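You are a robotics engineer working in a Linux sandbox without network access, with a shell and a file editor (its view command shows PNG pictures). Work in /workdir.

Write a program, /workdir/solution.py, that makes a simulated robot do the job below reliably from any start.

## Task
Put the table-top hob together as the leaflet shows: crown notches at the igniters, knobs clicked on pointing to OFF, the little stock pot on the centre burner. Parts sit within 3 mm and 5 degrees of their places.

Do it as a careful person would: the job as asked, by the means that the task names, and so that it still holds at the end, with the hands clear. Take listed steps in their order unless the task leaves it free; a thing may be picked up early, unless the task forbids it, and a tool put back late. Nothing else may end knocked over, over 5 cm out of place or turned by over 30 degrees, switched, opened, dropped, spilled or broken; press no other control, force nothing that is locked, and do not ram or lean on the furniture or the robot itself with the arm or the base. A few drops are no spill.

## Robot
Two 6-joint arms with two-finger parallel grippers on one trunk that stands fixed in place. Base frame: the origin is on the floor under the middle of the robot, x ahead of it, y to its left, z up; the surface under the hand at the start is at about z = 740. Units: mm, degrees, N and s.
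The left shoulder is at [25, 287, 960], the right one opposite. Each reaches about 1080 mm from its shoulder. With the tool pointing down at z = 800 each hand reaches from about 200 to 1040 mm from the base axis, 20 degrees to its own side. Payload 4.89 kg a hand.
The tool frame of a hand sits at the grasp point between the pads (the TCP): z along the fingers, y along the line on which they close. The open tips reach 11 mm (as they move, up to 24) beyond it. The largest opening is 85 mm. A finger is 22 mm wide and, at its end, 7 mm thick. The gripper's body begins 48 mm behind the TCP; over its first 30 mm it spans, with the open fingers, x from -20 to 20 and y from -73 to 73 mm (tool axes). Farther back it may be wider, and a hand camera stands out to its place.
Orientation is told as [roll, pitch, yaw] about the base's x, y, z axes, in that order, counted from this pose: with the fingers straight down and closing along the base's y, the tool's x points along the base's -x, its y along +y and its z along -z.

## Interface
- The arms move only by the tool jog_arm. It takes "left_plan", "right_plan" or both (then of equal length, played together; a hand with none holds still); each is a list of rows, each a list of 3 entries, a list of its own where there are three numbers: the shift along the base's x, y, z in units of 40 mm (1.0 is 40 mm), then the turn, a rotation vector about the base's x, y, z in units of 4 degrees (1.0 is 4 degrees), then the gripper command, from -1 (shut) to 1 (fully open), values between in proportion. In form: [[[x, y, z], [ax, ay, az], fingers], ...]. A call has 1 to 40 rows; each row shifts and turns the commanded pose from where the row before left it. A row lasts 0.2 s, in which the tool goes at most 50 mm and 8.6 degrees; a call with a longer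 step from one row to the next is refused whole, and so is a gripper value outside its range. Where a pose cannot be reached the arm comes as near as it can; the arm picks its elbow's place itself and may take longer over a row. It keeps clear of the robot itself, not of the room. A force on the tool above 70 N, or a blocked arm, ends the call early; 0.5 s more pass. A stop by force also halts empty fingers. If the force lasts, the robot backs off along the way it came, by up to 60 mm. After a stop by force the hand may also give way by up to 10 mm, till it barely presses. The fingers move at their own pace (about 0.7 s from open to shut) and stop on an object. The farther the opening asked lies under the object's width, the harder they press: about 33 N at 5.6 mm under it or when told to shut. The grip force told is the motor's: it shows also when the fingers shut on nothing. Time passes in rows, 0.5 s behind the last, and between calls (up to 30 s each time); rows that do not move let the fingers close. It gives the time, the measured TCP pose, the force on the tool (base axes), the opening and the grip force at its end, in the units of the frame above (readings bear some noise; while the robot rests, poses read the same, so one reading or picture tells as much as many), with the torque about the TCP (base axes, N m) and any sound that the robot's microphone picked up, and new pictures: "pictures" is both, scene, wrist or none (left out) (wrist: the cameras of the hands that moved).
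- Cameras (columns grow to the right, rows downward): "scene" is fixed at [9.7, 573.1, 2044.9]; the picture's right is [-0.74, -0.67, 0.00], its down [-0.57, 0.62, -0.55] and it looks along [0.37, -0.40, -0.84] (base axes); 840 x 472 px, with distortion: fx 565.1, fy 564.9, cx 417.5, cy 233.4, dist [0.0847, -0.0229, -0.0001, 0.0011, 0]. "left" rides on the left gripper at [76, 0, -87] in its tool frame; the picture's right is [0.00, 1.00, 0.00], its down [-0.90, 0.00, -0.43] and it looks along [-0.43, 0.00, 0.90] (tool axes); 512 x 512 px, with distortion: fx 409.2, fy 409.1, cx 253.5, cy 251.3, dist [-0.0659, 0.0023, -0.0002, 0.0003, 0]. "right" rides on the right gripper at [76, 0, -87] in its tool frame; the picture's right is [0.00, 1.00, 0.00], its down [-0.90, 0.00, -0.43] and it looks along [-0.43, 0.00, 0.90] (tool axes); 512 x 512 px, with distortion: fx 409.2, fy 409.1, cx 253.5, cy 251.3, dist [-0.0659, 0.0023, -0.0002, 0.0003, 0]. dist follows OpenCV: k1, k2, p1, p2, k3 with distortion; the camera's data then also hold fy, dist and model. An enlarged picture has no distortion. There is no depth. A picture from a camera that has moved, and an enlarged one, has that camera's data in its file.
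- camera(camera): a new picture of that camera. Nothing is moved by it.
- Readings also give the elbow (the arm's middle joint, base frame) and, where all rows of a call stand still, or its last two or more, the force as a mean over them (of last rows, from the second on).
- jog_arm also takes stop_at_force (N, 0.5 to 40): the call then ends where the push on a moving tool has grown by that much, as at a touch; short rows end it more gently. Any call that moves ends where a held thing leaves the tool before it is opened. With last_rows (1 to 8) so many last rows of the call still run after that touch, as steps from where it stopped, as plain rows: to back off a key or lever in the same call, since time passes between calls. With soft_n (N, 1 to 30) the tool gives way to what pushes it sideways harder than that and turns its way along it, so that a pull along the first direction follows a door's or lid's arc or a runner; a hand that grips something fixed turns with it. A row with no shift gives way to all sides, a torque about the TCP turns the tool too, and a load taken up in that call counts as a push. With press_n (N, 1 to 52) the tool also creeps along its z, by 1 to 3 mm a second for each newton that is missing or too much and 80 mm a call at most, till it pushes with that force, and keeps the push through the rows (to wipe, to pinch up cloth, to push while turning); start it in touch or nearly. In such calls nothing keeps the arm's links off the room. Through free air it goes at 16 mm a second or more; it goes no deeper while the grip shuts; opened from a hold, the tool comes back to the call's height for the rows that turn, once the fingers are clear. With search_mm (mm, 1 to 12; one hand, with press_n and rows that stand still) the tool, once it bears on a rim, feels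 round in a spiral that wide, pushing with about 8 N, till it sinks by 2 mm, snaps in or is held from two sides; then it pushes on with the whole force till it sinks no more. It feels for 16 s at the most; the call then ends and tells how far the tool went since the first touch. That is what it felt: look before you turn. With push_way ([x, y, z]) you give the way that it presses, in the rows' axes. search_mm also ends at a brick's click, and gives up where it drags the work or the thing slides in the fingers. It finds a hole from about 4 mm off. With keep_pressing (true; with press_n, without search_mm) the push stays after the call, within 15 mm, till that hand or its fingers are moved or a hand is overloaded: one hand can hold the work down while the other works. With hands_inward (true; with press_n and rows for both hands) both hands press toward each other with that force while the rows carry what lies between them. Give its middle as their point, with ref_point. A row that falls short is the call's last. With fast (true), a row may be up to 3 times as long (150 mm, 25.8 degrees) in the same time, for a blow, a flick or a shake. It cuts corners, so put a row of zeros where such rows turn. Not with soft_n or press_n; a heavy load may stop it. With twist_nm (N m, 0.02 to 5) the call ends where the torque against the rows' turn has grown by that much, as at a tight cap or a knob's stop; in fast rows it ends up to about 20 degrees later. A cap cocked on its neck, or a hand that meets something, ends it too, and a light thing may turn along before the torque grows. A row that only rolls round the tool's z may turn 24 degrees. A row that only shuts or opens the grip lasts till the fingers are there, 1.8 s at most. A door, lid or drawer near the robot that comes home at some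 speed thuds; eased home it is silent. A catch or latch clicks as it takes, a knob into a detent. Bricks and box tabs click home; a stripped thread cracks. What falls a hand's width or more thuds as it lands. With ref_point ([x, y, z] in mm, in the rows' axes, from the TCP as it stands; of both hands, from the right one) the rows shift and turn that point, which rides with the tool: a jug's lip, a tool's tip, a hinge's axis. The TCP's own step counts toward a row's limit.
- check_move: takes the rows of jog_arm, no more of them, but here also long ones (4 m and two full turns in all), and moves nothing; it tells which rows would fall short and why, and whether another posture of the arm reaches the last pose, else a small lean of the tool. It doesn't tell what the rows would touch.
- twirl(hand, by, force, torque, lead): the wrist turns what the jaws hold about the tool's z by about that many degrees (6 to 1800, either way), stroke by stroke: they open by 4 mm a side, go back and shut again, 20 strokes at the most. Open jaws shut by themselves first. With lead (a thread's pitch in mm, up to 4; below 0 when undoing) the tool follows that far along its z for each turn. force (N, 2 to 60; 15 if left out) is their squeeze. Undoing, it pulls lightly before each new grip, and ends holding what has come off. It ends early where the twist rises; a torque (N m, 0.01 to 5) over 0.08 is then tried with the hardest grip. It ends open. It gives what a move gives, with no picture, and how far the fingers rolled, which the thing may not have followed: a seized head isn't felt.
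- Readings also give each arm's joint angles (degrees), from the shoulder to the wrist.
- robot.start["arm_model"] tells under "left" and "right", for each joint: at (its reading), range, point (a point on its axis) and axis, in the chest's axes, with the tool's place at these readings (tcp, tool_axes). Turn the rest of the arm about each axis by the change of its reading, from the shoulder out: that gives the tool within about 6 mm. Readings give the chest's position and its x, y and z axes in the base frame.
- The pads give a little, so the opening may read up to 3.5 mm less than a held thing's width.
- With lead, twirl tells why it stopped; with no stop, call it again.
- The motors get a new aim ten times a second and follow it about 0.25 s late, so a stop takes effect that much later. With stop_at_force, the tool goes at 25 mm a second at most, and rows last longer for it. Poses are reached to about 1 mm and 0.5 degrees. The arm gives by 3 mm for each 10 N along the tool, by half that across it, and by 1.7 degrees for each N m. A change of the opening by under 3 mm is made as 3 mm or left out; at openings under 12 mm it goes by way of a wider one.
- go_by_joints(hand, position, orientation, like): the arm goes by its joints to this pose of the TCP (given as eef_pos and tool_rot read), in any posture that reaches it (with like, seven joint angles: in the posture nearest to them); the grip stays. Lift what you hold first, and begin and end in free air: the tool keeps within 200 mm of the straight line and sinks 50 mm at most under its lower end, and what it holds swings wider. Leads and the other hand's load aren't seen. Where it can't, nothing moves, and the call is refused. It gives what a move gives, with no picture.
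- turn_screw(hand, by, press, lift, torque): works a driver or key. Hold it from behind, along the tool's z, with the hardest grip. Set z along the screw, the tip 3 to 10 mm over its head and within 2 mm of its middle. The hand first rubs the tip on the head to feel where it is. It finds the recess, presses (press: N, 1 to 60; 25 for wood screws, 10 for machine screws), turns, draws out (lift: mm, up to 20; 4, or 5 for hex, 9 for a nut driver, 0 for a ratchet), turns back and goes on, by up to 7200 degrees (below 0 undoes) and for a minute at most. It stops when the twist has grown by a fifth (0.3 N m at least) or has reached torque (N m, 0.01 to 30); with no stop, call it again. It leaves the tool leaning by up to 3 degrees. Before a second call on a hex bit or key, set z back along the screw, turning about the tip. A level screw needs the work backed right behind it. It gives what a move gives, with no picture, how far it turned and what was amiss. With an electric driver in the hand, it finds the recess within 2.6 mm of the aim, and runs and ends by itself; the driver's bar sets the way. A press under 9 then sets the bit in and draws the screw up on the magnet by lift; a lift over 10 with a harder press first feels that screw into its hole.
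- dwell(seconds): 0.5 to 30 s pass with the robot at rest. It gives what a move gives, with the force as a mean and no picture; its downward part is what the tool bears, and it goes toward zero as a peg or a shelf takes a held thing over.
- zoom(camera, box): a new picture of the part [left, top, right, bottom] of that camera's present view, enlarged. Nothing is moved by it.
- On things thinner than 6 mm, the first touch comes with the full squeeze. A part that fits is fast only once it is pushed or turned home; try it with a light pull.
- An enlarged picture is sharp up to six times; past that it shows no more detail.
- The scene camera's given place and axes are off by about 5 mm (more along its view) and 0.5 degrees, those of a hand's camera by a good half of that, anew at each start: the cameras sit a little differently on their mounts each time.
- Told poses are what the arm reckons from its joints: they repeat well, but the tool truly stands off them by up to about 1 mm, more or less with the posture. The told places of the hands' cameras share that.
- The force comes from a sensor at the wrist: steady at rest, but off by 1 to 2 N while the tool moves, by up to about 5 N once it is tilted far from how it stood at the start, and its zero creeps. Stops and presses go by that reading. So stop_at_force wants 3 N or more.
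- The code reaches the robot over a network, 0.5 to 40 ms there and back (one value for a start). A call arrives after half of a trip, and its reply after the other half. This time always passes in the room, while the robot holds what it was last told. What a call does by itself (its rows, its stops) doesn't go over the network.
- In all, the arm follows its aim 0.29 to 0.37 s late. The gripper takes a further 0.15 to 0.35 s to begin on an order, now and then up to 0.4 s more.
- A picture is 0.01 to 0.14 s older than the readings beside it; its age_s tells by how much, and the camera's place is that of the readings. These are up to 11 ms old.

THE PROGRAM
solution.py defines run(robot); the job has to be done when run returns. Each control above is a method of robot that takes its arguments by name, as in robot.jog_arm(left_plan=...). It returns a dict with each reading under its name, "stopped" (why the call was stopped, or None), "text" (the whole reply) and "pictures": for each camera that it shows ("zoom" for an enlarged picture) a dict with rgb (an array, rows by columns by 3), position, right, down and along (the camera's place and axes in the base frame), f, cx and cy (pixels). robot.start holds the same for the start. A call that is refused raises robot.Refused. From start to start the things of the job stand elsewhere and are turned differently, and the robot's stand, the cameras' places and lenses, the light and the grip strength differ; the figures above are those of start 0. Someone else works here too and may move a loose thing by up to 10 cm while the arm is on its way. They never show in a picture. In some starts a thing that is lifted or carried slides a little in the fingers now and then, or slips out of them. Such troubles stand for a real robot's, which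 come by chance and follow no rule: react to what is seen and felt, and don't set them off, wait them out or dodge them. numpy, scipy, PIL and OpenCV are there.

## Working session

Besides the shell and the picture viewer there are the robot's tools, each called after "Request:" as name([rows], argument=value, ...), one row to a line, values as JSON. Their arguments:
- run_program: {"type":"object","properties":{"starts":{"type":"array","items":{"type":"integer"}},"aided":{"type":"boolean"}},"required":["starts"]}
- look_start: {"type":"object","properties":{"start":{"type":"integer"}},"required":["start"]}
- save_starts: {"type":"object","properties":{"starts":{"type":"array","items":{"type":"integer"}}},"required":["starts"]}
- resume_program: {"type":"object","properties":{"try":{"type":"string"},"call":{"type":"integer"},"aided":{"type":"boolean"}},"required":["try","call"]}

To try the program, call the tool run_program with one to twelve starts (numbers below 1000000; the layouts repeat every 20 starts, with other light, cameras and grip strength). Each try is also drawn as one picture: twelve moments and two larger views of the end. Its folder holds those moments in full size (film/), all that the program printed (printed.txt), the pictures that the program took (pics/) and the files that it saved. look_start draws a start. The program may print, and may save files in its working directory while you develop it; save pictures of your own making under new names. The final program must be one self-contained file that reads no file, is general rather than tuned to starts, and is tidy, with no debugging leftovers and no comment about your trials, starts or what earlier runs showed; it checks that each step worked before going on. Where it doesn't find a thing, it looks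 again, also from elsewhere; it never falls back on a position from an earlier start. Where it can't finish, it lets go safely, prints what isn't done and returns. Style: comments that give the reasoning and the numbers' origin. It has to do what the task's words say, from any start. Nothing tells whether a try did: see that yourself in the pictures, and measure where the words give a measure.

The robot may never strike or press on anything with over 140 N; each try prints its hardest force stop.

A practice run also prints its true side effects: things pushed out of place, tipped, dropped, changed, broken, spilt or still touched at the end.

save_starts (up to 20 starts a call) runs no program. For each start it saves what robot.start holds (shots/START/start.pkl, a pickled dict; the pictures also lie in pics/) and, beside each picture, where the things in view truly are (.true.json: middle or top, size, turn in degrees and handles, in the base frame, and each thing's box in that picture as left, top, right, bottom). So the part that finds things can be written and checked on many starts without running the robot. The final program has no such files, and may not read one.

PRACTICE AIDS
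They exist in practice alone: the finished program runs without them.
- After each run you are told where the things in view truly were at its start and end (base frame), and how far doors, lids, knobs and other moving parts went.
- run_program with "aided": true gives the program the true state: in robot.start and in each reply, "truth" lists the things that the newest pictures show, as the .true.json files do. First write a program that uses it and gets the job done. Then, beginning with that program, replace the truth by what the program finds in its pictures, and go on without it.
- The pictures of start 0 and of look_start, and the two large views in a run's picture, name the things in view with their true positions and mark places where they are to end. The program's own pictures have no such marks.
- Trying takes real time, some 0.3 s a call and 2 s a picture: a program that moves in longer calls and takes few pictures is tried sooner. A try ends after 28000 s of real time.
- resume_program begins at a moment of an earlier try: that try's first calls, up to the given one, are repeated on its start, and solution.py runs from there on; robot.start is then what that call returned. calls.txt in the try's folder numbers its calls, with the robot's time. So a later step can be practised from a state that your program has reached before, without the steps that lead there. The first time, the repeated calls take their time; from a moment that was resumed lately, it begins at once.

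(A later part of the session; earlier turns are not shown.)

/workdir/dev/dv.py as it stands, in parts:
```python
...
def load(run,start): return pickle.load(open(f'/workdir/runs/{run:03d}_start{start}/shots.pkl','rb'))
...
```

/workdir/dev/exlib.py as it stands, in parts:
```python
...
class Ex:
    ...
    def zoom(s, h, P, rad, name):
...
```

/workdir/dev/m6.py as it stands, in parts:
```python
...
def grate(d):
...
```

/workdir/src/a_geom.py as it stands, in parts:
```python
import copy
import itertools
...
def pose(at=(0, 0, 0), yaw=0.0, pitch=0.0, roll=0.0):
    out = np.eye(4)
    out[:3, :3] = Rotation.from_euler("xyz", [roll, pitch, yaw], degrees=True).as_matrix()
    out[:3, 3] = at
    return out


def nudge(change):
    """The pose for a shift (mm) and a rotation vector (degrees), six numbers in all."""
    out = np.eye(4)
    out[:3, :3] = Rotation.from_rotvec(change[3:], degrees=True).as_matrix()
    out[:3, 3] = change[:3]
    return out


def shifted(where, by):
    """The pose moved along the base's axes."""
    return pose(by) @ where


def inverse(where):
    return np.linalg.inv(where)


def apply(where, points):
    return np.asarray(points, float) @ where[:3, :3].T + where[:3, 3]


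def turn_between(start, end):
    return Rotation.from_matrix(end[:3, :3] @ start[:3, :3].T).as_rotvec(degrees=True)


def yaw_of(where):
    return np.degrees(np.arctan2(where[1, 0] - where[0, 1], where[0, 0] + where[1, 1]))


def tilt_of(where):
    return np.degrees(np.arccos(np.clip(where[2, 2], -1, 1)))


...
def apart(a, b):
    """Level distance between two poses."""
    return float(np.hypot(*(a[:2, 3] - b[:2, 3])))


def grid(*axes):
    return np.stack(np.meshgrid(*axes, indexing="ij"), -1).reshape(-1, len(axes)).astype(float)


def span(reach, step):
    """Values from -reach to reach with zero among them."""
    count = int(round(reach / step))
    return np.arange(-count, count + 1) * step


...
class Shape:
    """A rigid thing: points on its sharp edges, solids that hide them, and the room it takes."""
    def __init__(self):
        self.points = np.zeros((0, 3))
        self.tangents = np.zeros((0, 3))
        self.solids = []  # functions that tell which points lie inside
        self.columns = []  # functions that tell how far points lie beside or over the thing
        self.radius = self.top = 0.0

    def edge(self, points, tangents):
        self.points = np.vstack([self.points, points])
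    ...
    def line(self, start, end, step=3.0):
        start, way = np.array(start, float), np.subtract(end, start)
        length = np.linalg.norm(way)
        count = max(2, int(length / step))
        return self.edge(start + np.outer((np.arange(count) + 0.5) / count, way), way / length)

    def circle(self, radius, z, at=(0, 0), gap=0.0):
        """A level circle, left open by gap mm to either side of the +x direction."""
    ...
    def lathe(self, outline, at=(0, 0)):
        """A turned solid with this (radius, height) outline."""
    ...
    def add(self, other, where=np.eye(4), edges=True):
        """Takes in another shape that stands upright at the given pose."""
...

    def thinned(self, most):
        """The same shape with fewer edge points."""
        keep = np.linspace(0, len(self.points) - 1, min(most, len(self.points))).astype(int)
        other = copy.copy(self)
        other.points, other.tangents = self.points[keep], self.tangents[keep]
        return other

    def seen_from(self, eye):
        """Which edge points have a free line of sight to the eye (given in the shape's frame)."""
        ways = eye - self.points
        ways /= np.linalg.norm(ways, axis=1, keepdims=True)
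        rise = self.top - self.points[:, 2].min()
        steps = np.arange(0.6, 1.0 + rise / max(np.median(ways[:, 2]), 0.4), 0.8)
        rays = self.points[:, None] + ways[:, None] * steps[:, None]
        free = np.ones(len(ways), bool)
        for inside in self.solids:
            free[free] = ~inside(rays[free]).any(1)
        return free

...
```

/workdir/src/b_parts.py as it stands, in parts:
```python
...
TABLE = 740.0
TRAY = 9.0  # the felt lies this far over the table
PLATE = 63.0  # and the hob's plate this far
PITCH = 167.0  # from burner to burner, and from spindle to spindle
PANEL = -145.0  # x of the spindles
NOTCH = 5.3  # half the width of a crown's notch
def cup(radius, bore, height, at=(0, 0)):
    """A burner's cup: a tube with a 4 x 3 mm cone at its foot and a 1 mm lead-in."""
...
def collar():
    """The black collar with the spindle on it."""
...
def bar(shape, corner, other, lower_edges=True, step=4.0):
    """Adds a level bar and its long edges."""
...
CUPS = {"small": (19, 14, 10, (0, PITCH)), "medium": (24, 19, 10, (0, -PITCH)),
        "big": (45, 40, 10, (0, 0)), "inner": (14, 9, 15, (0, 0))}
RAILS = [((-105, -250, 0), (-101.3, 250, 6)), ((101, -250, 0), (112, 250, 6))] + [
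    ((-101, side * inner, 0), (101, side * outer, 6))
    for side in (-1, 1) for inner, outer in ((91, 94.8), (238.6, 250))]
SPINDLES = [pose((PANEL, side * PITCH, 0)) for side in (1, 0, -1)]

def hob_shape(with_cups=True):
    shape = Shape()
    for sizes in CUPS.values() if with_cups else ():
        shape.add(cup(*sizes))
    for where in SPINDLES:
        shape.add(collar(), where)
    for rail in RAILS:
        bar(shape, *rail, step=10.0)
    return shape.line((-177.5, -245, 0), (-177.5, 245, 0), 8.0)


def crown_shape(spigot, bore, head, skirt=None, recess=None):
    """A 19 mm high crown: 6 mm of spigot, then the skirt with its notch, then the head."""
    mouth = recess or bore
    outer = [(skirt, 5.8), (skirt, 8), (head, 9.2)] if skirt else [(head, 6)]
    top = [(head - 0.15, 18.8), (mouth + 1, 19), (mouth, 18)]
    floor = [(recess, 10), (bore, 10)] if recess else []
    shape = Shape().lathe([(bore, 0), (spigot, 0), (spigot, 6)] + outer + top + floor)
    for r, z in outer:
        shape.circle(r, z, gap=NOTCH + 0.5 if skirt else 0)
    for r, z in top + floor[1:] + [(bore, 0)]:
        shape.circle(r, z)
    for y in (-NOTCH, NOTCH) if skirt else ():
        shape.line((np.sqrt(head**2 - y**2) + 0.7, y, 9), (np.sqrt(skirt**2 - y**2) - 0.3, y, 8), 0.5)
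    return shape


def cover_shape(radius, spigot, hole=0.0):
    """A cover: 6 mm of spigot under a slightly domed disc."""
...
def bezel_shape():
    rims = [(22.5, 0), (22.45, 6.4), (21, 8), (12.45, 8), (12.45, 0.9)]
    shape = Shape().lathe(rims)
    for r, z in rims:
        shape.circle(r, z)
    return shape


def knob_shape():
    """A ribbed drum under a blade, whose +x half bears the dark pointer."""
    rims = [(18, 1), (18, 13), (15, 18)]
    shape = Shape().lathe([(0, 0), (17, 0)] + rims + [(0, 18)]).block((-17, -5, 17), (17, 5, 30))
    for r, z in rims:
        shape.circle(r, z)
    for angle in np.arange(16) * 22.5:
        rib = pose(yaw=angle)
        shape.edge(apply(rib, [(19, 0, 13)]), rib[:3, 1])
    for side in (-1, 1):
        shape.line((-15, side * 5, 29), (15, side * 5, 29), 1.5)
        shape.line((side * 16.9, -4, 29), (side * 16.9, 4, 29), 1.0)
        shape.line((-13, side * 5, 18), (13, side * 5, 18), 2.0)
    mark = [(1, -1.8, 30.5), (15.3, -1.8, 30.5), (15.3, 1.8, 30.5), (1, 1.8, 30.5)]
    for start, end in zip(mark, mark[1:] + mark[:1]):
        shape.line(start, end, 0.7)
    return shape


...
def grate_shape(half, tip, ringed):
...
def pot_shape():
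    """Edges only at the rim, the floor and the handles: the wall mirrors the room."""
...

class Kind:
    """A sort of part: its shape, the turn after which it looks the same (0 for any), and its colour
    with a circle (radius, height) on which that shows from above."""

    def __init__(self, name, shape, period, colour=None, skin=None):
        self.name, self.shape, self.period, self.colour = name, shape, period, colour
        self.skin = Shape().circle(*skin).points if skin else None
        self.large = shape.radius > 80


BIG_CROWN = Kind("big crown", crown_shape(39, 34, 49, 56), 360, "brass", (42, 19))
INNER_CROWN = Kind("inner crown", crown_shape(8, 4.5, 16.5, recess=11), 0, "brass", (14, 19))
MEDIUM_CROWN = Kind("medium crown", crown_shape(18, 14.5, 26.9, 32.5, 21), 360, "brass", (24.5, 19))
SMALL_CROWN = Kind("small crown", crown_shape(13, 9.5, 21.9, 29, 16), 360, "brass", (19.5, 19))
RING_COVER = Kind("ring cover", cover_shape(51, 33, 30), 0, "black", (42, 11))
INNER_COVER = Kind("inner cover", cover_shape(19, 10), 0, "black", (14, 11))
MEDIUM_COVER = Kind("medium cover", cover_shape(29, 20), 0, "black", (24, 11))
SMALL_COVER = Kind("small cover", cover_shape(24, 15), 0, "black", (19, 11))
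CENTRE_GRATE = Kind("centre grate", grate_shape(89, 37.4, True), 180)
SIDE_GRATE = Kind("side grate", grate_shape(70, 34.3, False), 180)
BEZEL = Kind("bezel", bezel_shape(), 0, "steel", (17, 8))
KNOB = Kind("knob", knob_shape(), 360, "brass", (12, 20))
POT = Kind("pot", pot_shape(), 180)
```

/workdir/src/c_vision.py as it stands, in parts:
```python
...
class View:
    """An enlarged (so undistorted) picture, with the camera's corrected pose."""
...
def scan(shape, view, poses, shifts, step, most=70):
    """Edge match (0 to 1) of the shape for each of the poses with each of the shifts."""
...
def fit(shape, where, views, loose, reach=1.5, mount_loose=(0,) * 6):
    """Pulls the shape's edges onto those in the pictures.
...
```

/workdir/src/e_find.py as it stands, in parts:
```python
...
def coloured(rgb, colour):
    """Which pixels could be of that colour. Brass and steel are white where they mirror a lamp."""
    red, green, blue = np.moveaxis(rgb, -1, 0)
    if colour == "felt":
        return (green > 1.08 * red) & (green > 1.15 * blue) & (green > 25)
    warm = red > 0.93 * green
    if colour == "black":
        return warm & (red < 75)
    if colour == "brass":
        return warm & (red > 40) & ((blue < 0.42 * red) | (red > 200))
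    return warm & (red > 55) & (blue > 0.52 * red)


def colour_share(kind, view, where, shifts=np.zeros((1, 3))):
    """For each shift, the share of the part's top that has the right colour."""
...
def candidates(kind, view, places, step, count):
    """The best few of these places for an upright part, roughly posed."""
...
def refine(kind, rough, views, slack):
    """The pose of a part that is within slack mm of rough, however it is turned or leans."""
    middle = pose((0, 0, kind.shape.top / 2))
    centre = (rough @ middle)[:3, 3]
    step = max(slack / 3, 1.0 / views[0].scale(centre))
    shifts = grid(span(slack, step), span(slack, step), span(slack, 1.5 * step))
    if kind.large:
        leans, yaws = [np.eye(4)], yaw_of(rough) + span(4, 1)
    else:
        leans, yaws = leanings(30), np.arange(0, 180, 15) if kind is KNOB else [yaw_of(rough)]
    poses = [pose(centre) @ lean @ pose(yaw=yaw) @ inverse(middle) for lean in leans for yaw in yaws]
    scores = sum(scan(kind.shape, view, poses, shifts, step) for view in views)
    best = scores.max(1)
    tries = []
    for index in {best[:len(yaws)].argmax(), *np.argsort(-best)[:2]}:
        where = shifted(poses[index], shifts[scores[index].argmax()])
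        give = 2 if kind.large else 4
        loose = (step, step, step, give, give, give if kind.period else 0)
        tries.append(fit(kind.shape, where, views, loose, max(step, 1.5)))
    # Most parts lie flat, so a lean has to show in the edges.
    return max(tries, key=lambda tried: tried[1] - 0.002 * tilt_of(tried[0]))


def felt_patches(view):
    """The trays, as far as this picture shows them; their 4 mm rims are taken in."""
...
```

```bash
cd /workdir && python - <<'E'
s=open('src/b_parts.py').read()

a=s.index('def hob_shape'); b=s.index('def crown_shape')
s=s[:a]+'''def hob_shape():
    shape = Shape().block((-177.5, -250, -PLATE), (112, 250, 0))
    for name, (radius, _, _, (x, y)) in CUPS.items():
        shape.add(cup(*CUPS[name]))
        if name != "inner":
            shape.lathe([(0, 0), (2.5, 0), (2.5, 18.5), (0, 18.5)], (x + radius + 6, y))  # the igniter
    for where in SPINDLES:
        shape.add(collar(), where)
    for rail in RAILS:
        bar(shape, *rail, step=10.0)
    return shape.line((-177.5, -245, 0), (-177.5, 245, 0), 8.0)


def leaflet_shape():
    """The room to leave for the leaflet, which leans back by 30 degrees behind the grates."""
    shape = Shape()
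    for rise in range(0, 300, 50):
        shape.block((365 + 0.55 * rise, -260, -PLATE), (600, 260, rise + 50 - PLATE))
    return shape


'''+s[b:]
s=s.replace('''    for y in (-NOTCH, NOTCH) if skirt else ():
        shape.line((np.sqrt(head**2 - y**2) + 0.7, y, 9), (np.sqrt(skirt**2 - y**2) - 0.3, y, 8), 0.5)
    return shape
''','''    first = len(shape.points)
    for y in (-NOTCH, NOTCH) if skirt else ():
        shape.line((np.sqrt(head**2 - y**2) + 0.7, y, 9), (np.sqrt(skirt**2 - y**2) - 0.3, y, 8), 0.4)
    return shape.keyed(first) if skirt else shape
''')
s=s.replace('''    for start, end in zip(mark, mark[1:] + mark[:1]):
        shape.line(start, end, 0.7)
    return shape
''','''    first = len(shape.points)
    for start, end in zip(mark, mark[1:] + mark[:1]):
        shape.line(start, end, 0.7)
    return shape.keyed(first)
''')
a=s.index('class Kind:')
s=s[:a]+'''class Kind:
    """A sort of part.

    period is the turn after which it looks the same (0 for any). The fingers take it where it is
    width thick, with their tips at one of the spots, which may be swung round its axis by each of
    the yaws. Its colour shows from above on the circle skin (radius, height).
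    """

    def __init__(self, name, shape, period, width, spots, yaws=range(0, 360, 15), colour=None, skin=None):
        self.name, self.shape, self.period, self.colour = name, shape, period, colour
        self.width, self.spots, self.yaws = width, spots, yaws
        self.skin = Shape().circle(*skin).points if skin else None
        self.large = shape.radius > 80


def either_side(radius, z):
    return [(0, radius, z), (0, -radius, z)]


def along_finger(radius):
    """On a grate's raised finger, right at its tip, where the weight has the least leverage."""
    return [(-radius, 0, 32), (radius, 0, 32)]


# The tips stay 2 mm over a crown's skirt. On the inner crown and the two middle covers they stay
# high, so that the fingers clear what is already there.
BIG_CROWN = Kind("big crown", crown_shape(39, 34, 49, 56), 360, 16, either_side(41, 11.5),
                 colour="brass", skin=(42, 19))
INNER_CROWN = Kind("inner crown", crown_shape(8, 4.5, 16.5, recess=11), 0, 33.2, [(0, 0, 10.5)],
                   colour="brass", skin=(14, 19))
MEDIUM_CROWN = Kind("medium crown", crown_shape(18, 14.5, 26.9, 32.5, 21), 360, 53.6, [(0, 0, 11.5)],
                    colour="brass", skin=(24.5, 19))
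SMALL_CROWN = Kind("small crown", crown_shape(13, 9.5, 21.9, 29, 16), 360, 43.6, [(0, 0, 11.5)],
                   colour="brass", skin=(19.5, 19))
RING_COVER = Kind("ring cover", cover_shape(51, 33, 30), 0, 22, either_side(40, 5.8),
                  colour="black", skin=(42, 11))
INNER_COVER = Kind("inner cover", cover_shape(19, 10), 0, 38, [(0, 0, 6)], colour="black", skin=(14, 11))
MEDIUM_COVER = Kind("medium cover", cover_shape(29, 20), 0, 57.6, [(0, 0, 4)], colour="black", skin=(24, 11))
SMALL_COVER = Kind("small cover", cover_shape(24, 15), 0, 48, [(0, 0, 4)], colour="black", skin=(19, 11))
CENTRE_GRATE = Kind("centre grate", grate_shape(89, 37.4, True), 180, 6.5, along_finger(48), range(0, 360, 90))
SIDE_GRATE = Kind("side grate", grate_shape(70, 34.3, False), 180, 6.5, along_finger(45), range(0, 360, 90))
BEZEL = Kind("bezel", bezel_shape(), 0, 45.4, [(0, 0, 2)], colour="steel", skin=(17, 8))
KNOB = Kind("knob", knob_shape(), 360, 10, [(0, 0, 19.5)], (0, 180), "brass", (12, 20))
POT = Kind("pot", pot_shape(), 180, 5, either_side(75.5, 100),
           [side + swing for side in (90, 270) for swing in range(-40, 41, 20)])


class Seat:
    """Where a part belongs on the hob, and the landmark under it that shows the exact spot."""

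    def __init__(self, name, kind, x, y, z, *landmarks):
        self.name, self.kind, self.at = name, kind, pose((x, y, z))
        self.landmark = Shape() if landmarks else None
        for shape, height in landmarks:
            self.landmark.add(shape, pose((0, 0, height - z)))
        self.thing = None


def seats():
    """In the leaflet's order. A spigot sinks 6 mm into the cup or crown under it."""
    crowns, covers = [], []
    for size, crown, cover in (("big", BIG_CROWN, RING_COVER), ("inner", INNER_CROWN, INNER_COVER),
                               ("medium", MEDIUM_CROWN, MEDIUM_COVER), ("small", SMALL_CROWN, SMALL_COVER)):
        radius, bore, height, (x, y) = CUPS[size]
        crowns.append(Seat(crown.name, crown, x, y, height - 6, (cup(radius, bore, height), 0)))
        covers.append(Seat(cover.name, cover, x, y, height + 7, (crown.shape, height - 6)))
    sides = (("left", PITCH), ("middle", 0), ("right", -PITCH))
    return (crowns + covers
            + [Seat(side + " grate", SIDE_GRATE if y else CENTRE_GRATE, 0, y, 0) for side, y in sides]
            + [Seat(side + " bezel", BEZEL, PANEL, y, 0, (collar(), 0)) for side, y in sides]
            + [Seat(side + " knob", KNOB, PANEL, y, 9, (collar(), 0), (BEZEL.shape, 0)) for side, y in sides]
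            + [Seat("pot", POT, 0, 0, 45)])
'''
open('src/b_parts.py','w').write(s)

s=open('src/a_geom.py').read()
s=s.replace('''        self.radius = self.top = 0.0
''','''        self.radius = self.top = 0.0
        self.key = None  # the few edges that tell which way a nearly round thing is turned
''')
a=s.index('    def thinned'); b=s.index('    def seen_from')
s=s[:a]+'''    def only(self, keep):
        """The same shape with some of its edge points."""
        other = copy.copy(self)
        other.points, other.tangents = self.points[keep], self.tangents[keep]
        return other

    def thinned(self, most):
        return self.only(np.linspace(0, len(self.points) - 1, min(most, len(self.points))).astype(int))

    def keyed(self, first):
        self.key = self.only(slice(first, None))
        return self

'''+s[b:]
open('src/a_geom.py','w').write(s)

s=open('src/e_find.py').read()
s=s.replace('''        return warm & (red < 75)''','''        return warm & (red < 90) & (blue > 0.33 * red)''')
s=s.replace('''    return max(tries, key=lambda tried: tried[1] - 0.002 * tilt_of(tried[0]))
''','''    where, support = max(tries, key=lambda tried: tried[1] - 0.002 * tilt_of(tried[0]))
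    if kind.shape.key:
        poses = [where @ pose(yaw=yaw) for yaw in np.arange(0, 360, 100 / kind.shape.radius / 2)]
        scores = sum(scan(kind.shape.key, view, poses, np.zeros((1, 3)), 0.8) for view in views)
        where, support = fit(kind.shape, poses[scores.argmax()], views, (1, 1, 1, 2, 2, 3), 1.0)
    return where, support * min(1.0, 1.4 * np.mean([colour_share(kind, view, where) for view in views]))
''')
open('src/e_find.py','w').write(s)
E
cat > src/d_arm.py <<'E'


# ---------------------------------------------------------------- the arms
# A hand's frame lies at the TCP and is the one its tool_rot tells: z runs up the gripper, y along
# the closing line, and the camera stands out toward -x.

LENS = pose((-76, 0, 87), pitch=-25.5) @ pose(yaw=90, roll=180)  # the camera in the hand's frame
FULL = 85.0  # widest opening
STILL = (np.zeros(3), np.zeros(3))


class Hitch(Exception):
    """A step didn't go as it was meant to."""


def tip_depth(opening):
    """How far the tips reach past the TCP: 11 mm when open, and they swing on 57.5 mm links."""
    return np.sqrt(57.5**2 - (opening / 2 - 5.6) ** 2) - 33.2


def hand_boxes(opening):
    """The fingers and the rest of the gripper as boxes (x, y and z ranges)."""
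    half, tip = opening / 2, -tip_depth(opening)
    finger = [((-11, 11), (half, half + 7), (tip, tip + 38)),  # pad
              ((-7.5, 7.5), (half + 7, half + 14), (tip + 7, tip + 40)),  # its back
              ((-15, 15), (half - 1, half + 33), (tip + 38, tip + 62)),  # knuckle
              ((-20, 20), (half, max(half + 33, 62)), (tip + 46, 95))]  # links
    other = [(x, (-y[1], -y[0]), z) for x, y, z in finger]
    body = [((-20, 20), (-45, 45), (48, 150)), ((-38, 54), (-38, 38), (70, 150))]
    return finger + other, body + [((-96, -38), (-15, 15), (68, 110))]  # and the camera


@functools.cache
def hand_points(opening, step):
    """Points on the gripper's surface, step mm apart at the tips and farther apart higher up."""
    points = []
    for box in sum(hand_boxes(opening), []):
        across = step if box[2][0] < 0 else 2.5 * step
        axes = [np.linspace(low, high, 2 + int((high - low) / size))
                for (low, high), size in zip(box, (across, across, 3 * across))]
        block = grid(*axes)
        points.append(block[(np.abs(block[:, :, None] - np.array(box)) < 1e-6).any((1, 2))])
    return np.vstack(points)


def viewpoint(point, distance, yaw, tilt):
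    """The hand's pose that aims its camera at the point, tilted from straight down."""
    return pose(point, yaw, -tilt) @ pose((0, 0, distance), yaw=90, roll=180) @ inverse(LENS)


class Arm:
    """One arm with its camera. Every move is reckoned from the measured pose."""

    def __init__(self, robot, side):
        self.robot, self.side = robot, side
        self.sign = 1 if side == "left" else -1
        self.mount = np.eye(4)  # how the camera sits off its told place
        self.hob = None  # where this arm finds the hob; the two differ by up to a millimetre
        self.order = FULL  # the opening asked for
        self.load = None  # the thing in the fingers
        self.held = None  # and its pose in the hand's frame
        self.take_in(robot.start)
        model = robot.start["arm_model"][side]
        point, axis = np.array(model["point"]), np.array(model["axis"])
        flat = point - np.outer(point @ axis[1], axis[1])  # the joints in the arm's own plane
        self.base = np.array(robot.start["chest position"]) + point[0]
        self.offset = (point[6] - point[0]) @ axis[1]
        self.links = np.linalg.norm(flat[[3, 4, 6]] - flat[[1, 3, 4]], axis=1)
        self.hand = np.linalg.norm(model["tcp"] - point[6]) + 100  # 100 mm to the wrist's centre
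        self.links[2] = np.linalg.norm(np.cross(point[6] - point[5], axis[6]))

    def take_in(self, reply):
        roll, pitch, yaw = reply[self.side + "_tool_rot"]
        self.at = pose(reply[self.side + "_eef_pos"], yaw, pitch, roll)
        self.opening = reply[self.side + "_grip_width"]
        self.reply = reply
        return reply

    def posture(self, where):
        """For the elbow-up posture: heading of the arm's plane, wrist roll, and spare reach."""
        wrist = where[:3, 3] + self.hand * where[:3, 2] - self.base
        radius = max(np.hypot(*wrist[:2]), abs(self.offset) + 1)
        heading = np.arctan2(wrist[1], wrist[0]) - np.arcsin(self.offset / radius)
        across = np.array([-np.sin(heading), np.cos(heading), 0])
        outward = np.cross(across, where[:3, 2])
        outward /= np.linalg.norm(outward)
        stretch = np.linalg.norm(wrist - self.links[2] * outward - self.offset * across)
        roll = np.arctan2(-outward @ where[:3, 1], outward @ where[:3, 0])
        # Under 170 mm the elbow is folded to its stop.
        return np.degrees(heading), np.degrees(roll), min(self.links[:2].sum() - stretch, stretch - 170)

    def reaches(self, where, spare=8.0):
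        """The last joint ends at 175 degrees, and a nearly straight elbow moves badly."""
        _, roll, left_over = self.posture(where)
        return abs(roll) < 162 and left_over > spare

    def spin(self, start, end):
        """The turn about the vertical between two poses, the way round that the wrist can go."""
        return sum(self.posture(end)[:2]) - sum(self.posture(start)[:2])

    def steps(self, start, end, stride):
        """Poses along a straight line, eased in and out."""
        spin = self.spin(start, end)
        rest = turn_between(start, pose(yaw=-spin) @ end)
        way = end[:3, 3] - start[:3, 3]
        rows = max(np.linalg.norm(way) / stride, (abs(spin) + np.linalg.norm(rest)) / 8.0)
        count = int(np.ceil(rows)) + (2 if rows > 1 else 0) or 1
        pace = np.minimum(np.minimum(np.arange(count), np.arange(count)[::-1]) + 1, 3)
        poses = []
        for share in np.cumsum(pace) / pace.sum():
            where = pose(yaw=share * spin) @ nudge(np.r_[0, 0, 0, share * rest]) @ start
            where[:3, 3] = start[:3, 3] + share * way
            poses.append(where)
        return poses

    def jog(self, rows, **options):
        plan = [[[float(v) / 40 for v in shift], [float(v) / 4 for v in turn],
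                 float(np.clip(2 * self.order / FULL - 1, -1, 1))] for shift, turn in rows]
        return self.take_in(self.robot.jog_arm(**{self.side + "_plan": plan}, pictures="none", **options))

    def feel(self, *targets, stride=45.0, **options):
        """Through these poses in turn. Returns why it was stopped, or None."""
        poses = [self.at]
        for target in targets:
            # A row of rest, since the arm runs 0.3 s behind and would cut the corner.
            poses += self.steps(poses[-1], target, stride) + [target]
        rows = [(b[:3, 3] - a[:3, 3], turn_between(a, b)) for a, b in zip(poses, poses[1:])]
        for first in range(0, len(rows), 40):
            stopped = self.jog(rows[first:first + 40], **options)["stopped"]
            if stopped:
                return stopped
        return None

    def move(self, *targets, **options):
        """The same where nothing should be in the way."""
        stopped = self.feel(*targets, **options)
        if stopped or np.linalg.norm(self.at[:3, 3] - targets[-1][:3, 3]) > 6:
            raise Hitch(stopped or "the hand fell short")

    def grip(self, opening):
        self.order = opening
        self.jog([STILL] * 2)

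    def picture(self, point, radius):
        """An enlarged picture that shows radius mm around the point, with the fingers masked."""
        lens = self.robot.start["pictures"][self.side]
        x, y, depth = apply(inverse(self.at @ LENS @ self.mount), point)
        side = lens["rgb"].shape[0]
        half = np.clip(lens["f"] * radius / max(depth, 1.0), side / 12, side / 2)  # sharp to 6 times
        middle = np.array([lens["cx"], lens["cy"]]) + lens["f"] * np.array([x, y]) / max(depth, 1.0)
        corner = np.round(np.clip(middle - half, 0, side - int(2 * half))).astype(int)
        box = [int(v) for v in (*corner, *(corner + int(2 * half)))]
        view = View(self.robot.zoom(camera=self.side, box=box)["pictures"]["zoom"], self.mount)
        for ranges in hand_boxes(self.opening)[0]:
            view.cover(apply(self.at, grid(*ranges)))
        return view

    def close_up(self, kind, where):
        """At 4 to 5 pixels a millimetre, which is as true as the shapes are."""
        return self.picture(apply(where, (0, 0, kind.shape.top / 2)), max(55, 1.2 * kind.shape.radius))
E
sed -i 's/^import copy$/import copy\nimport functools/; /^import itertools$/d' src/a_geom.py
cat > src/f_bench.py <<'E'


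# ---------------------------------------------------------------- the bench

SURE = 0.45  # share of a part's edges that has to show; a wrong or missing part stays well under it
RELAYS = [pose((PANEL, side * PITCH / 2, 0)) for side in (1, -1)]  # bare panel between the spindles
# Middles of the patches of table that are searched, in the hob's frame, the likely ones first.
PATCHES = [(0, 400), (250, 400), (240, 100), (260, -300), (-20, -430),
           (0, 130), (0, -130), (0, 650), (300, 650), (300, -520), (-20, -600)]


class Thing:
    def __init__(self, kind, at, support):
        self.kind, self.at, self.support = kind, at, support


class Bench:
    """Knows what is where, and takes the hands about without touching any of it."""

    def __init__(self, robot):
        self.arms = [Arm(robot, "left"), Arm(robot, "right")]
        self.seats = seats()
        self.hob_shape, self.leaflet = hob_shape(), leaflet_shape()
        self.hob = None
        self.things, self.trays = [], []
        self.busy = None  # the arm that is out over the table

    def loose(self, kind):
        fitted = [seat.thing for seat in self.seats]
        return [thing for thing in self.things if thing.kind is kind and thing not in fitted]

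    def lacking(self, kind):
        return sum(seat.kind is kind and not seat.thing for seat in self.seats) - len(self.loose(kind))

    def gaps(self, points, but=None, most=30.0):
        """How far each point is from everything except the table."""
        shapes = [(self.hob_shape, self.hob), (self.leaflet, self.hob)]
        shapes += [(tray, np.eye(4)) for tray in self.trays]
        shapes += [(thing.kind.shape, thing.at) for thing in self.things if thing is not but]
        return np.min([shape.gaps(apply(inverse(where), points), most) for shape, where in shapes], 0)

    def places(self, centre, radius, step):
        """A grid of points that lie on the table, the trays or the hob."""
        places = grid(span(radius, step), span(radius, step), [TABLE]) + (*centre[:2], 0)
        for tray in self.trays:
            places[tray.gaps(places) < 0, 2] = TABLE + TRAY
        x, y, _ = apply(inverse(self.hob), places).T
        places[(-178 < x) & (x < 112) & (np.abs(y) < 250), 2] = TABLE + PLATE
        return places[(x < 380) | (np.abs(y) > 250)]  # the leaflet's drawings aren't parts

    # ------------------------------------------------------------ getting about

    def lifted(self, arm, start, end, margin):
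        """Both poses, raised till the hand and its load pass between them with margin mm to spare."""
        points = hand_points(round(max(arm.opening, arm.order)), 8)
        if arm.load:
            shape = arm.load.kind.shape
            underside = shape.thinned(150).points * (1, 1, 0)
            points = np.vstack([points, apply(arm.held, underside)])
        for level in min(start[2, 3], end[2, 3]) + np.arange(0, 300, 6):
            ends = [shifted(where, (0, 0, max(0, level - where[2, 3]))) for where in (start, end)]
            swept = np.vstack([apply(where, points) for where in [ends[0]] + arm.steps(*ends, 15)])
            if swept[:, 2].min() > TABLE + margin and self.gaps(swept, arm.load, margin).min() >= margin:
                break
        return ends

    def travel(self, arm, target):
        """Up, across and down. A load is carried low and gently, in case it should slip."""
        if self.busy not in (None, arm):
            self.park(self.busy)
        self.busy = arm
        margin, stride = (25, 45) if not arm.load else (12, 20 if arm.load.kind.large else 30)
        path = [where for where, end in zip(self.lifted(arm, arm.at, target, margin), (arm.at, target))
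                if where[2, 3] > end[2, 3] + 0.5]
        arm.move(*path, target, stride=stride)

    def park(self, arm):
        """Beside the arm's own shoulder, 230 mm over the tallest thing and out of the other's way."""
        target = pose(arm.base + (370, 140 * arm.sign, 160))
        if self.hob is None:
            arm.move(target)
        else:
            self.travel(arm, target)
        self.busy = None

    def viewpoints(self, arm, point, distance):
        """One steep look at the point, and a second from at least 30 degrees off with a free view."""
        options = []
        for yaw, tilt in grid(np.arange(0, 360, 20), np.arange(10, 51, 5)):
            where = viewpoint(point, distance, yaw, tilt)
            if arm.reaches(where, 25):
                options.append((tilt + 0.05 * abs(arm.posture(where)[1]), where))
        chosen = []
        for _, where in sorted(options, key=lambda option: option[0]):
            eye = where @ LENS
            if chosen and eye[:3, 2] @ (chosen[0] @ LENS)[:3, 2] > np.cos(np.radians(32)):
                continue
            sight = point + np.outer(np.linspace(0.25, 1, 20), eye[:3, 3] - point)
            if self.gaps(apply(where, hand_points(FULL, 8))).min() >= 30 and self.gaps(sight).min() > 15:
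                chosen.append(where)
            if len(chosen) == 2:
                return chosen
        return None

    def observer(self, point, distance, arm=None):
        """An arm that can see the point twice (the given one or else the nearer), and from where."""
        for choice in sorted(self.arms, key=lambda a: (a is not arm, np.linalg.norm(a.base - point))):
            looks = self.viewpoints(choice, point, distance)
            if looks:
                return choice, looks
        raise Hitch("no hand can look there")

    def look_from(self, arm, where):
        arm.order = FULL
        self.travel(arm, where)

    # ------------------------------------------------------------ the hob and the cameras

    def find_hob(self):
        arm = self.arms[0]
        self.park(self.arms[1])
        # From 540 mm the camera takes in 600 mm of table; the first look is straight ahead.
        for x, y in ((600, 70), (600, -150), (600, 300), (800, 70), (450, 70)):
            middle = np.array([x, y, TABLE + PLATE])
            arm.move(viewpoint(middle, 540, 0, 15 if x < 700 else 30))
            view = arm.picture(middle, 999)
            poses = [pose(middle, yaw) for yaw in span(24, 3)]
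            shifts = grid(span(250, 4), span(250, 4), [0])
            scores = scan(self.hob_shape, view, poses, shifts, 4, 100)
            turn, shift = np.unravel_index(scores.argmax(), scores.shape)
            where, support = fit(self.hob_shape, shifted(poses[turn], shifts[shift]), [view],
                                 (5, 5, 5, 0.3, 0.3, 2), 5)
            if support > 0.7:
                self.hob, self.busy = where, arm
                return
        raise Hitch("the hob is nowhere in sight")

    def calibrate(self, arm):
        """Finds how the camera really sits on the hand, from looks at the hob from all round."""
        views = []
        # Turning round shows the camera's shift, and the looks at both ends show the hob's yaw.
        for y, yaw, tilt in ((-120, -25, 30), (0, -10, 45), (0, 55, 30), (140, 0, 10), (100, -85, 35),
                             (0, -140, 20)):
            point = apply(self.hob, (-50, y * arm.sign, 0))
            where = viewpoint(point, 330, yaw * arm.sign, tilt)
            if arm.reaches(where):
                self.look_from(arm, where)
                views.append(arm.picture(point, 150))
        mount_loose, hob = (3, 3, 3, 0.4, 0.4, 0.4), self.hob
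        for reach in (5, 2):
            hob, support = fit(self.hob_shape, hob, views, (5, 5, 5, 0.2, 0.2, 1), reach, mount_loose)
        if support < 0.6:
            raise Hitch("the looks at the hob don't agree")
        # Pictures leave the height open by 2 mm, as much as the tips have to spare: so touch the panel.
        spot = hob @ RELAYS[arm.sign < 0] @ pose((0, 0, tip_depth(0)))
        arm.order = 0
        self.travel(arm, shifted(spot, (0, 0, 10)))
        if arm.feel(shifted(spot, (0, 0, -6)), stride=1.5, stop_at_force=3):
            hob = shifted(hob, (0, 0, np.clip(arm.at[2, 3] - spot[2, 3], -3, 3)))
        arm.move(shifted(spot, (0, 0, 40)))
        arm.hob = self.hob = fit(self.hob_shape, hob, views, (2, 2, 0, 0.1, 0.1, 1), 2, mount_loose)[0]
        arm.mount = inverse(views[0].told) @ views[0].pose

    # ------------------------------------------------------------ the parts

    def survey(self, centre, radius, distance=420):
        """Looks for loose parts round the centre, and measures each in two close-ups."""
        arm, looks = self.observer(centre, distance)
        self.look_from(arm, looks[0])
        wide = arm.picture(centre, 1.3 * radius)
        self.trays += felt_patches(wide)
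        guesses = []
        for kind in dict.fromkeys(seat.kind for seat in self.seats if not seat.thing):
            if self.lacking(kind) > 0:
                step = 5 if kind.large else 2.5
                places = self.places(centre, radius, step)
                for thing in self.things:
                    if thing.kind is kind or not thing.kind.large:
                        places = places[np.hypot(*(places - thing.at[:3, 3])[:, :2].T) > 12]
                guesses += [(kind, where) for where in candidates(kind, wide, places, step, self.lacking(kind))]
        if not guesses:
            return
        views = [[arm.close_up(*guess)] for guess in guesses]
        self.look_from(arm, looks[1])
        found = []
        for (kind, where), pair in zip(guesses, views):
            pair.append(arm.close_up(kind, where))
            found.append(Thing(kind, *refine(kind, where, pair, 7 if kind.large else 5)))
        for thing in sorted(found, key=lambda thing: -thing.support):
            if thing.support > SURE and self.lacking(thing.kind) > 0 and not self.taken(thing):
                self.things.append(thing)

    def taken(self, new):
        """Whether a known part already stands where this one seems to be."""
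        return any(apart(new.at, old.at) < 0.8 * (new.kind.shape.radius + old.kind.shape.radius) / 2
                   for old in self.things
                   if old.kind.large == new.kind.large and abs(old.at[2, 3] - new.at[2, 3]) < 12)

    def search(self, kinds, near=None):
        """Round the place where a part was last known, then patch by patch till none is lacking."""
        patches = [(apply(self.hob, (x, y, TRAY - PLATE * (x > 120 or abs(y) > 250))), 220) for x, y in PATCHES]
        for distance in (420, 340):
            for centre, radius in ([(near, 140)] if near is not None else []) + patches:
                if not any(self.lacking(kind) > 0 for kind in kinds):
                    return
                with contextlib.suppress(Hitch):
                    self.survey(centre, radius, distance)

    def measure(self, arm, thing):
        """The pose of a part that was just put down, from two looks."""
        kind = thing.kind
        arm, looks = self.observer(apply(thing.at, (0, 0, kind.shape.top / 2)), 380 if kind.large else 260, arm)
        views = []
        for where in looks:
            self.look_from(arm, where)
            views.append(arm.close_up(kind, thing.at))
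        thing.at, thing.support = refine(kind, thing.at, views, 4)
        return arm
E
cat > src/g_work.py <<'E'


# ---------------------------------------------------------------- planning a grip

ROOM = 11.0  # how much wider than a part the fingers come down over it
SLACK = 5.0  # and how much they open to let it go
HOVER = 28.0  # height over its seat from which a part is lined up


def grip_pose(kind, spot, yaw, lean):
    """The hand in the part's frame. Leaning lowers a corner of the pads, so the tips go up."""
    rise = 8 * abs(np.sin(np.radians(lean)))
    return pose(yaw=yaw) @ pose(np.add(spot, (0, 0, rise)), pitch=lean) @ pose((0, 0, tip_depth(kind.width)))


def hover_pose(kind, hand):
    """Over the seat and a little beyond it, so that the camera sees it past the part."""
    return shifted(hand, (0, 0, HOVER) + pose(yaw=yaw_of(hand))[:3, 0] * (0 if kind.large else kind.shape.radius))


def rate_grips(bench, arm, kind, where, lean, thing, opening):
    """The grips with which this arm gets at a part standing there: (spot, yaw, merit, hand)."""
    points = np.vstack([hand_points(round(kind.width + extra), 3) for extra in (0, opening)])
    grips = []
    for spot in kind.spots:
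        for yaw in kind.yaws:
            hand = where @ grip_pose(kind, spot, yaw, lean)
            needed = [hand, shifted(hand, (0, 0, 130 if kind is POT else 80))]
            if not all(map(arm.reaches, needed + [hover_pose(kind, hand)] * (opening == SLACK))):
                continue
            cloud = apply(hand, points)
            # The tips are meant to end 2 mm over what the part stands on; room counts above that.
            higher = cloud[:, 2] > where[2, 3] + 0.5
            gap = bench.gaps(cloud, thing, 8.0).min()
            merit = min(gap, 1.5) * 4 + gap - abs(arm.posture(hand)[1]) / 90
            if gap > -1 and cloud[:, 2].min() > TABLE:
                grips.append((spot, yaw, merit, hand))
    return grips


def best_plan(bench, arms, things, seat, lean):
    """The best (merit, arm, thing, grip, pose of the part on its seat), or None."""
    kind, plans = things[0].kind, []
    for arm in arms:
        puts = rate_grips(bench, arm, kind, arm.hob @ seat, lean, things[0] if len(things) == 1 else None, SLACK)
        for thing in things if puts else ():
            for spot, yaw, merit, hand in rate_grips(bench, arm, kind, thing.at, lean, thing, ROOM):
                # The camera should see the notch, and look across a grate.
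                merit += np.cos(np.radians(yaw + 180)) * 2 * (kind.period == 360) - 3 * (spot[0] > 0)
                for put_spot, put_yaw, put_merit, put in puts:
                    if put_spot == spot and (put_yaw - yaw) % (kind.period or 1) == 0:
                        plans.append((merit + put_merit - abs(arm.spin(hand, put)) / 90 - abs(lean) / 4, arm, thing,
                                      grip_pose(kind, spot, yaw, lean), arm.hob @ seat @ pose(yaw=put_yaw - yaw)))
    return max(plans, key=lambda plan: plan[0], default=None)
E
python - <<'E'
import time
exec(open('/workdir/dev/dv.py').read())
print(len(hand_points(40,3)),len(hand_points(85,8)))
E
```

```text
2026 334
```

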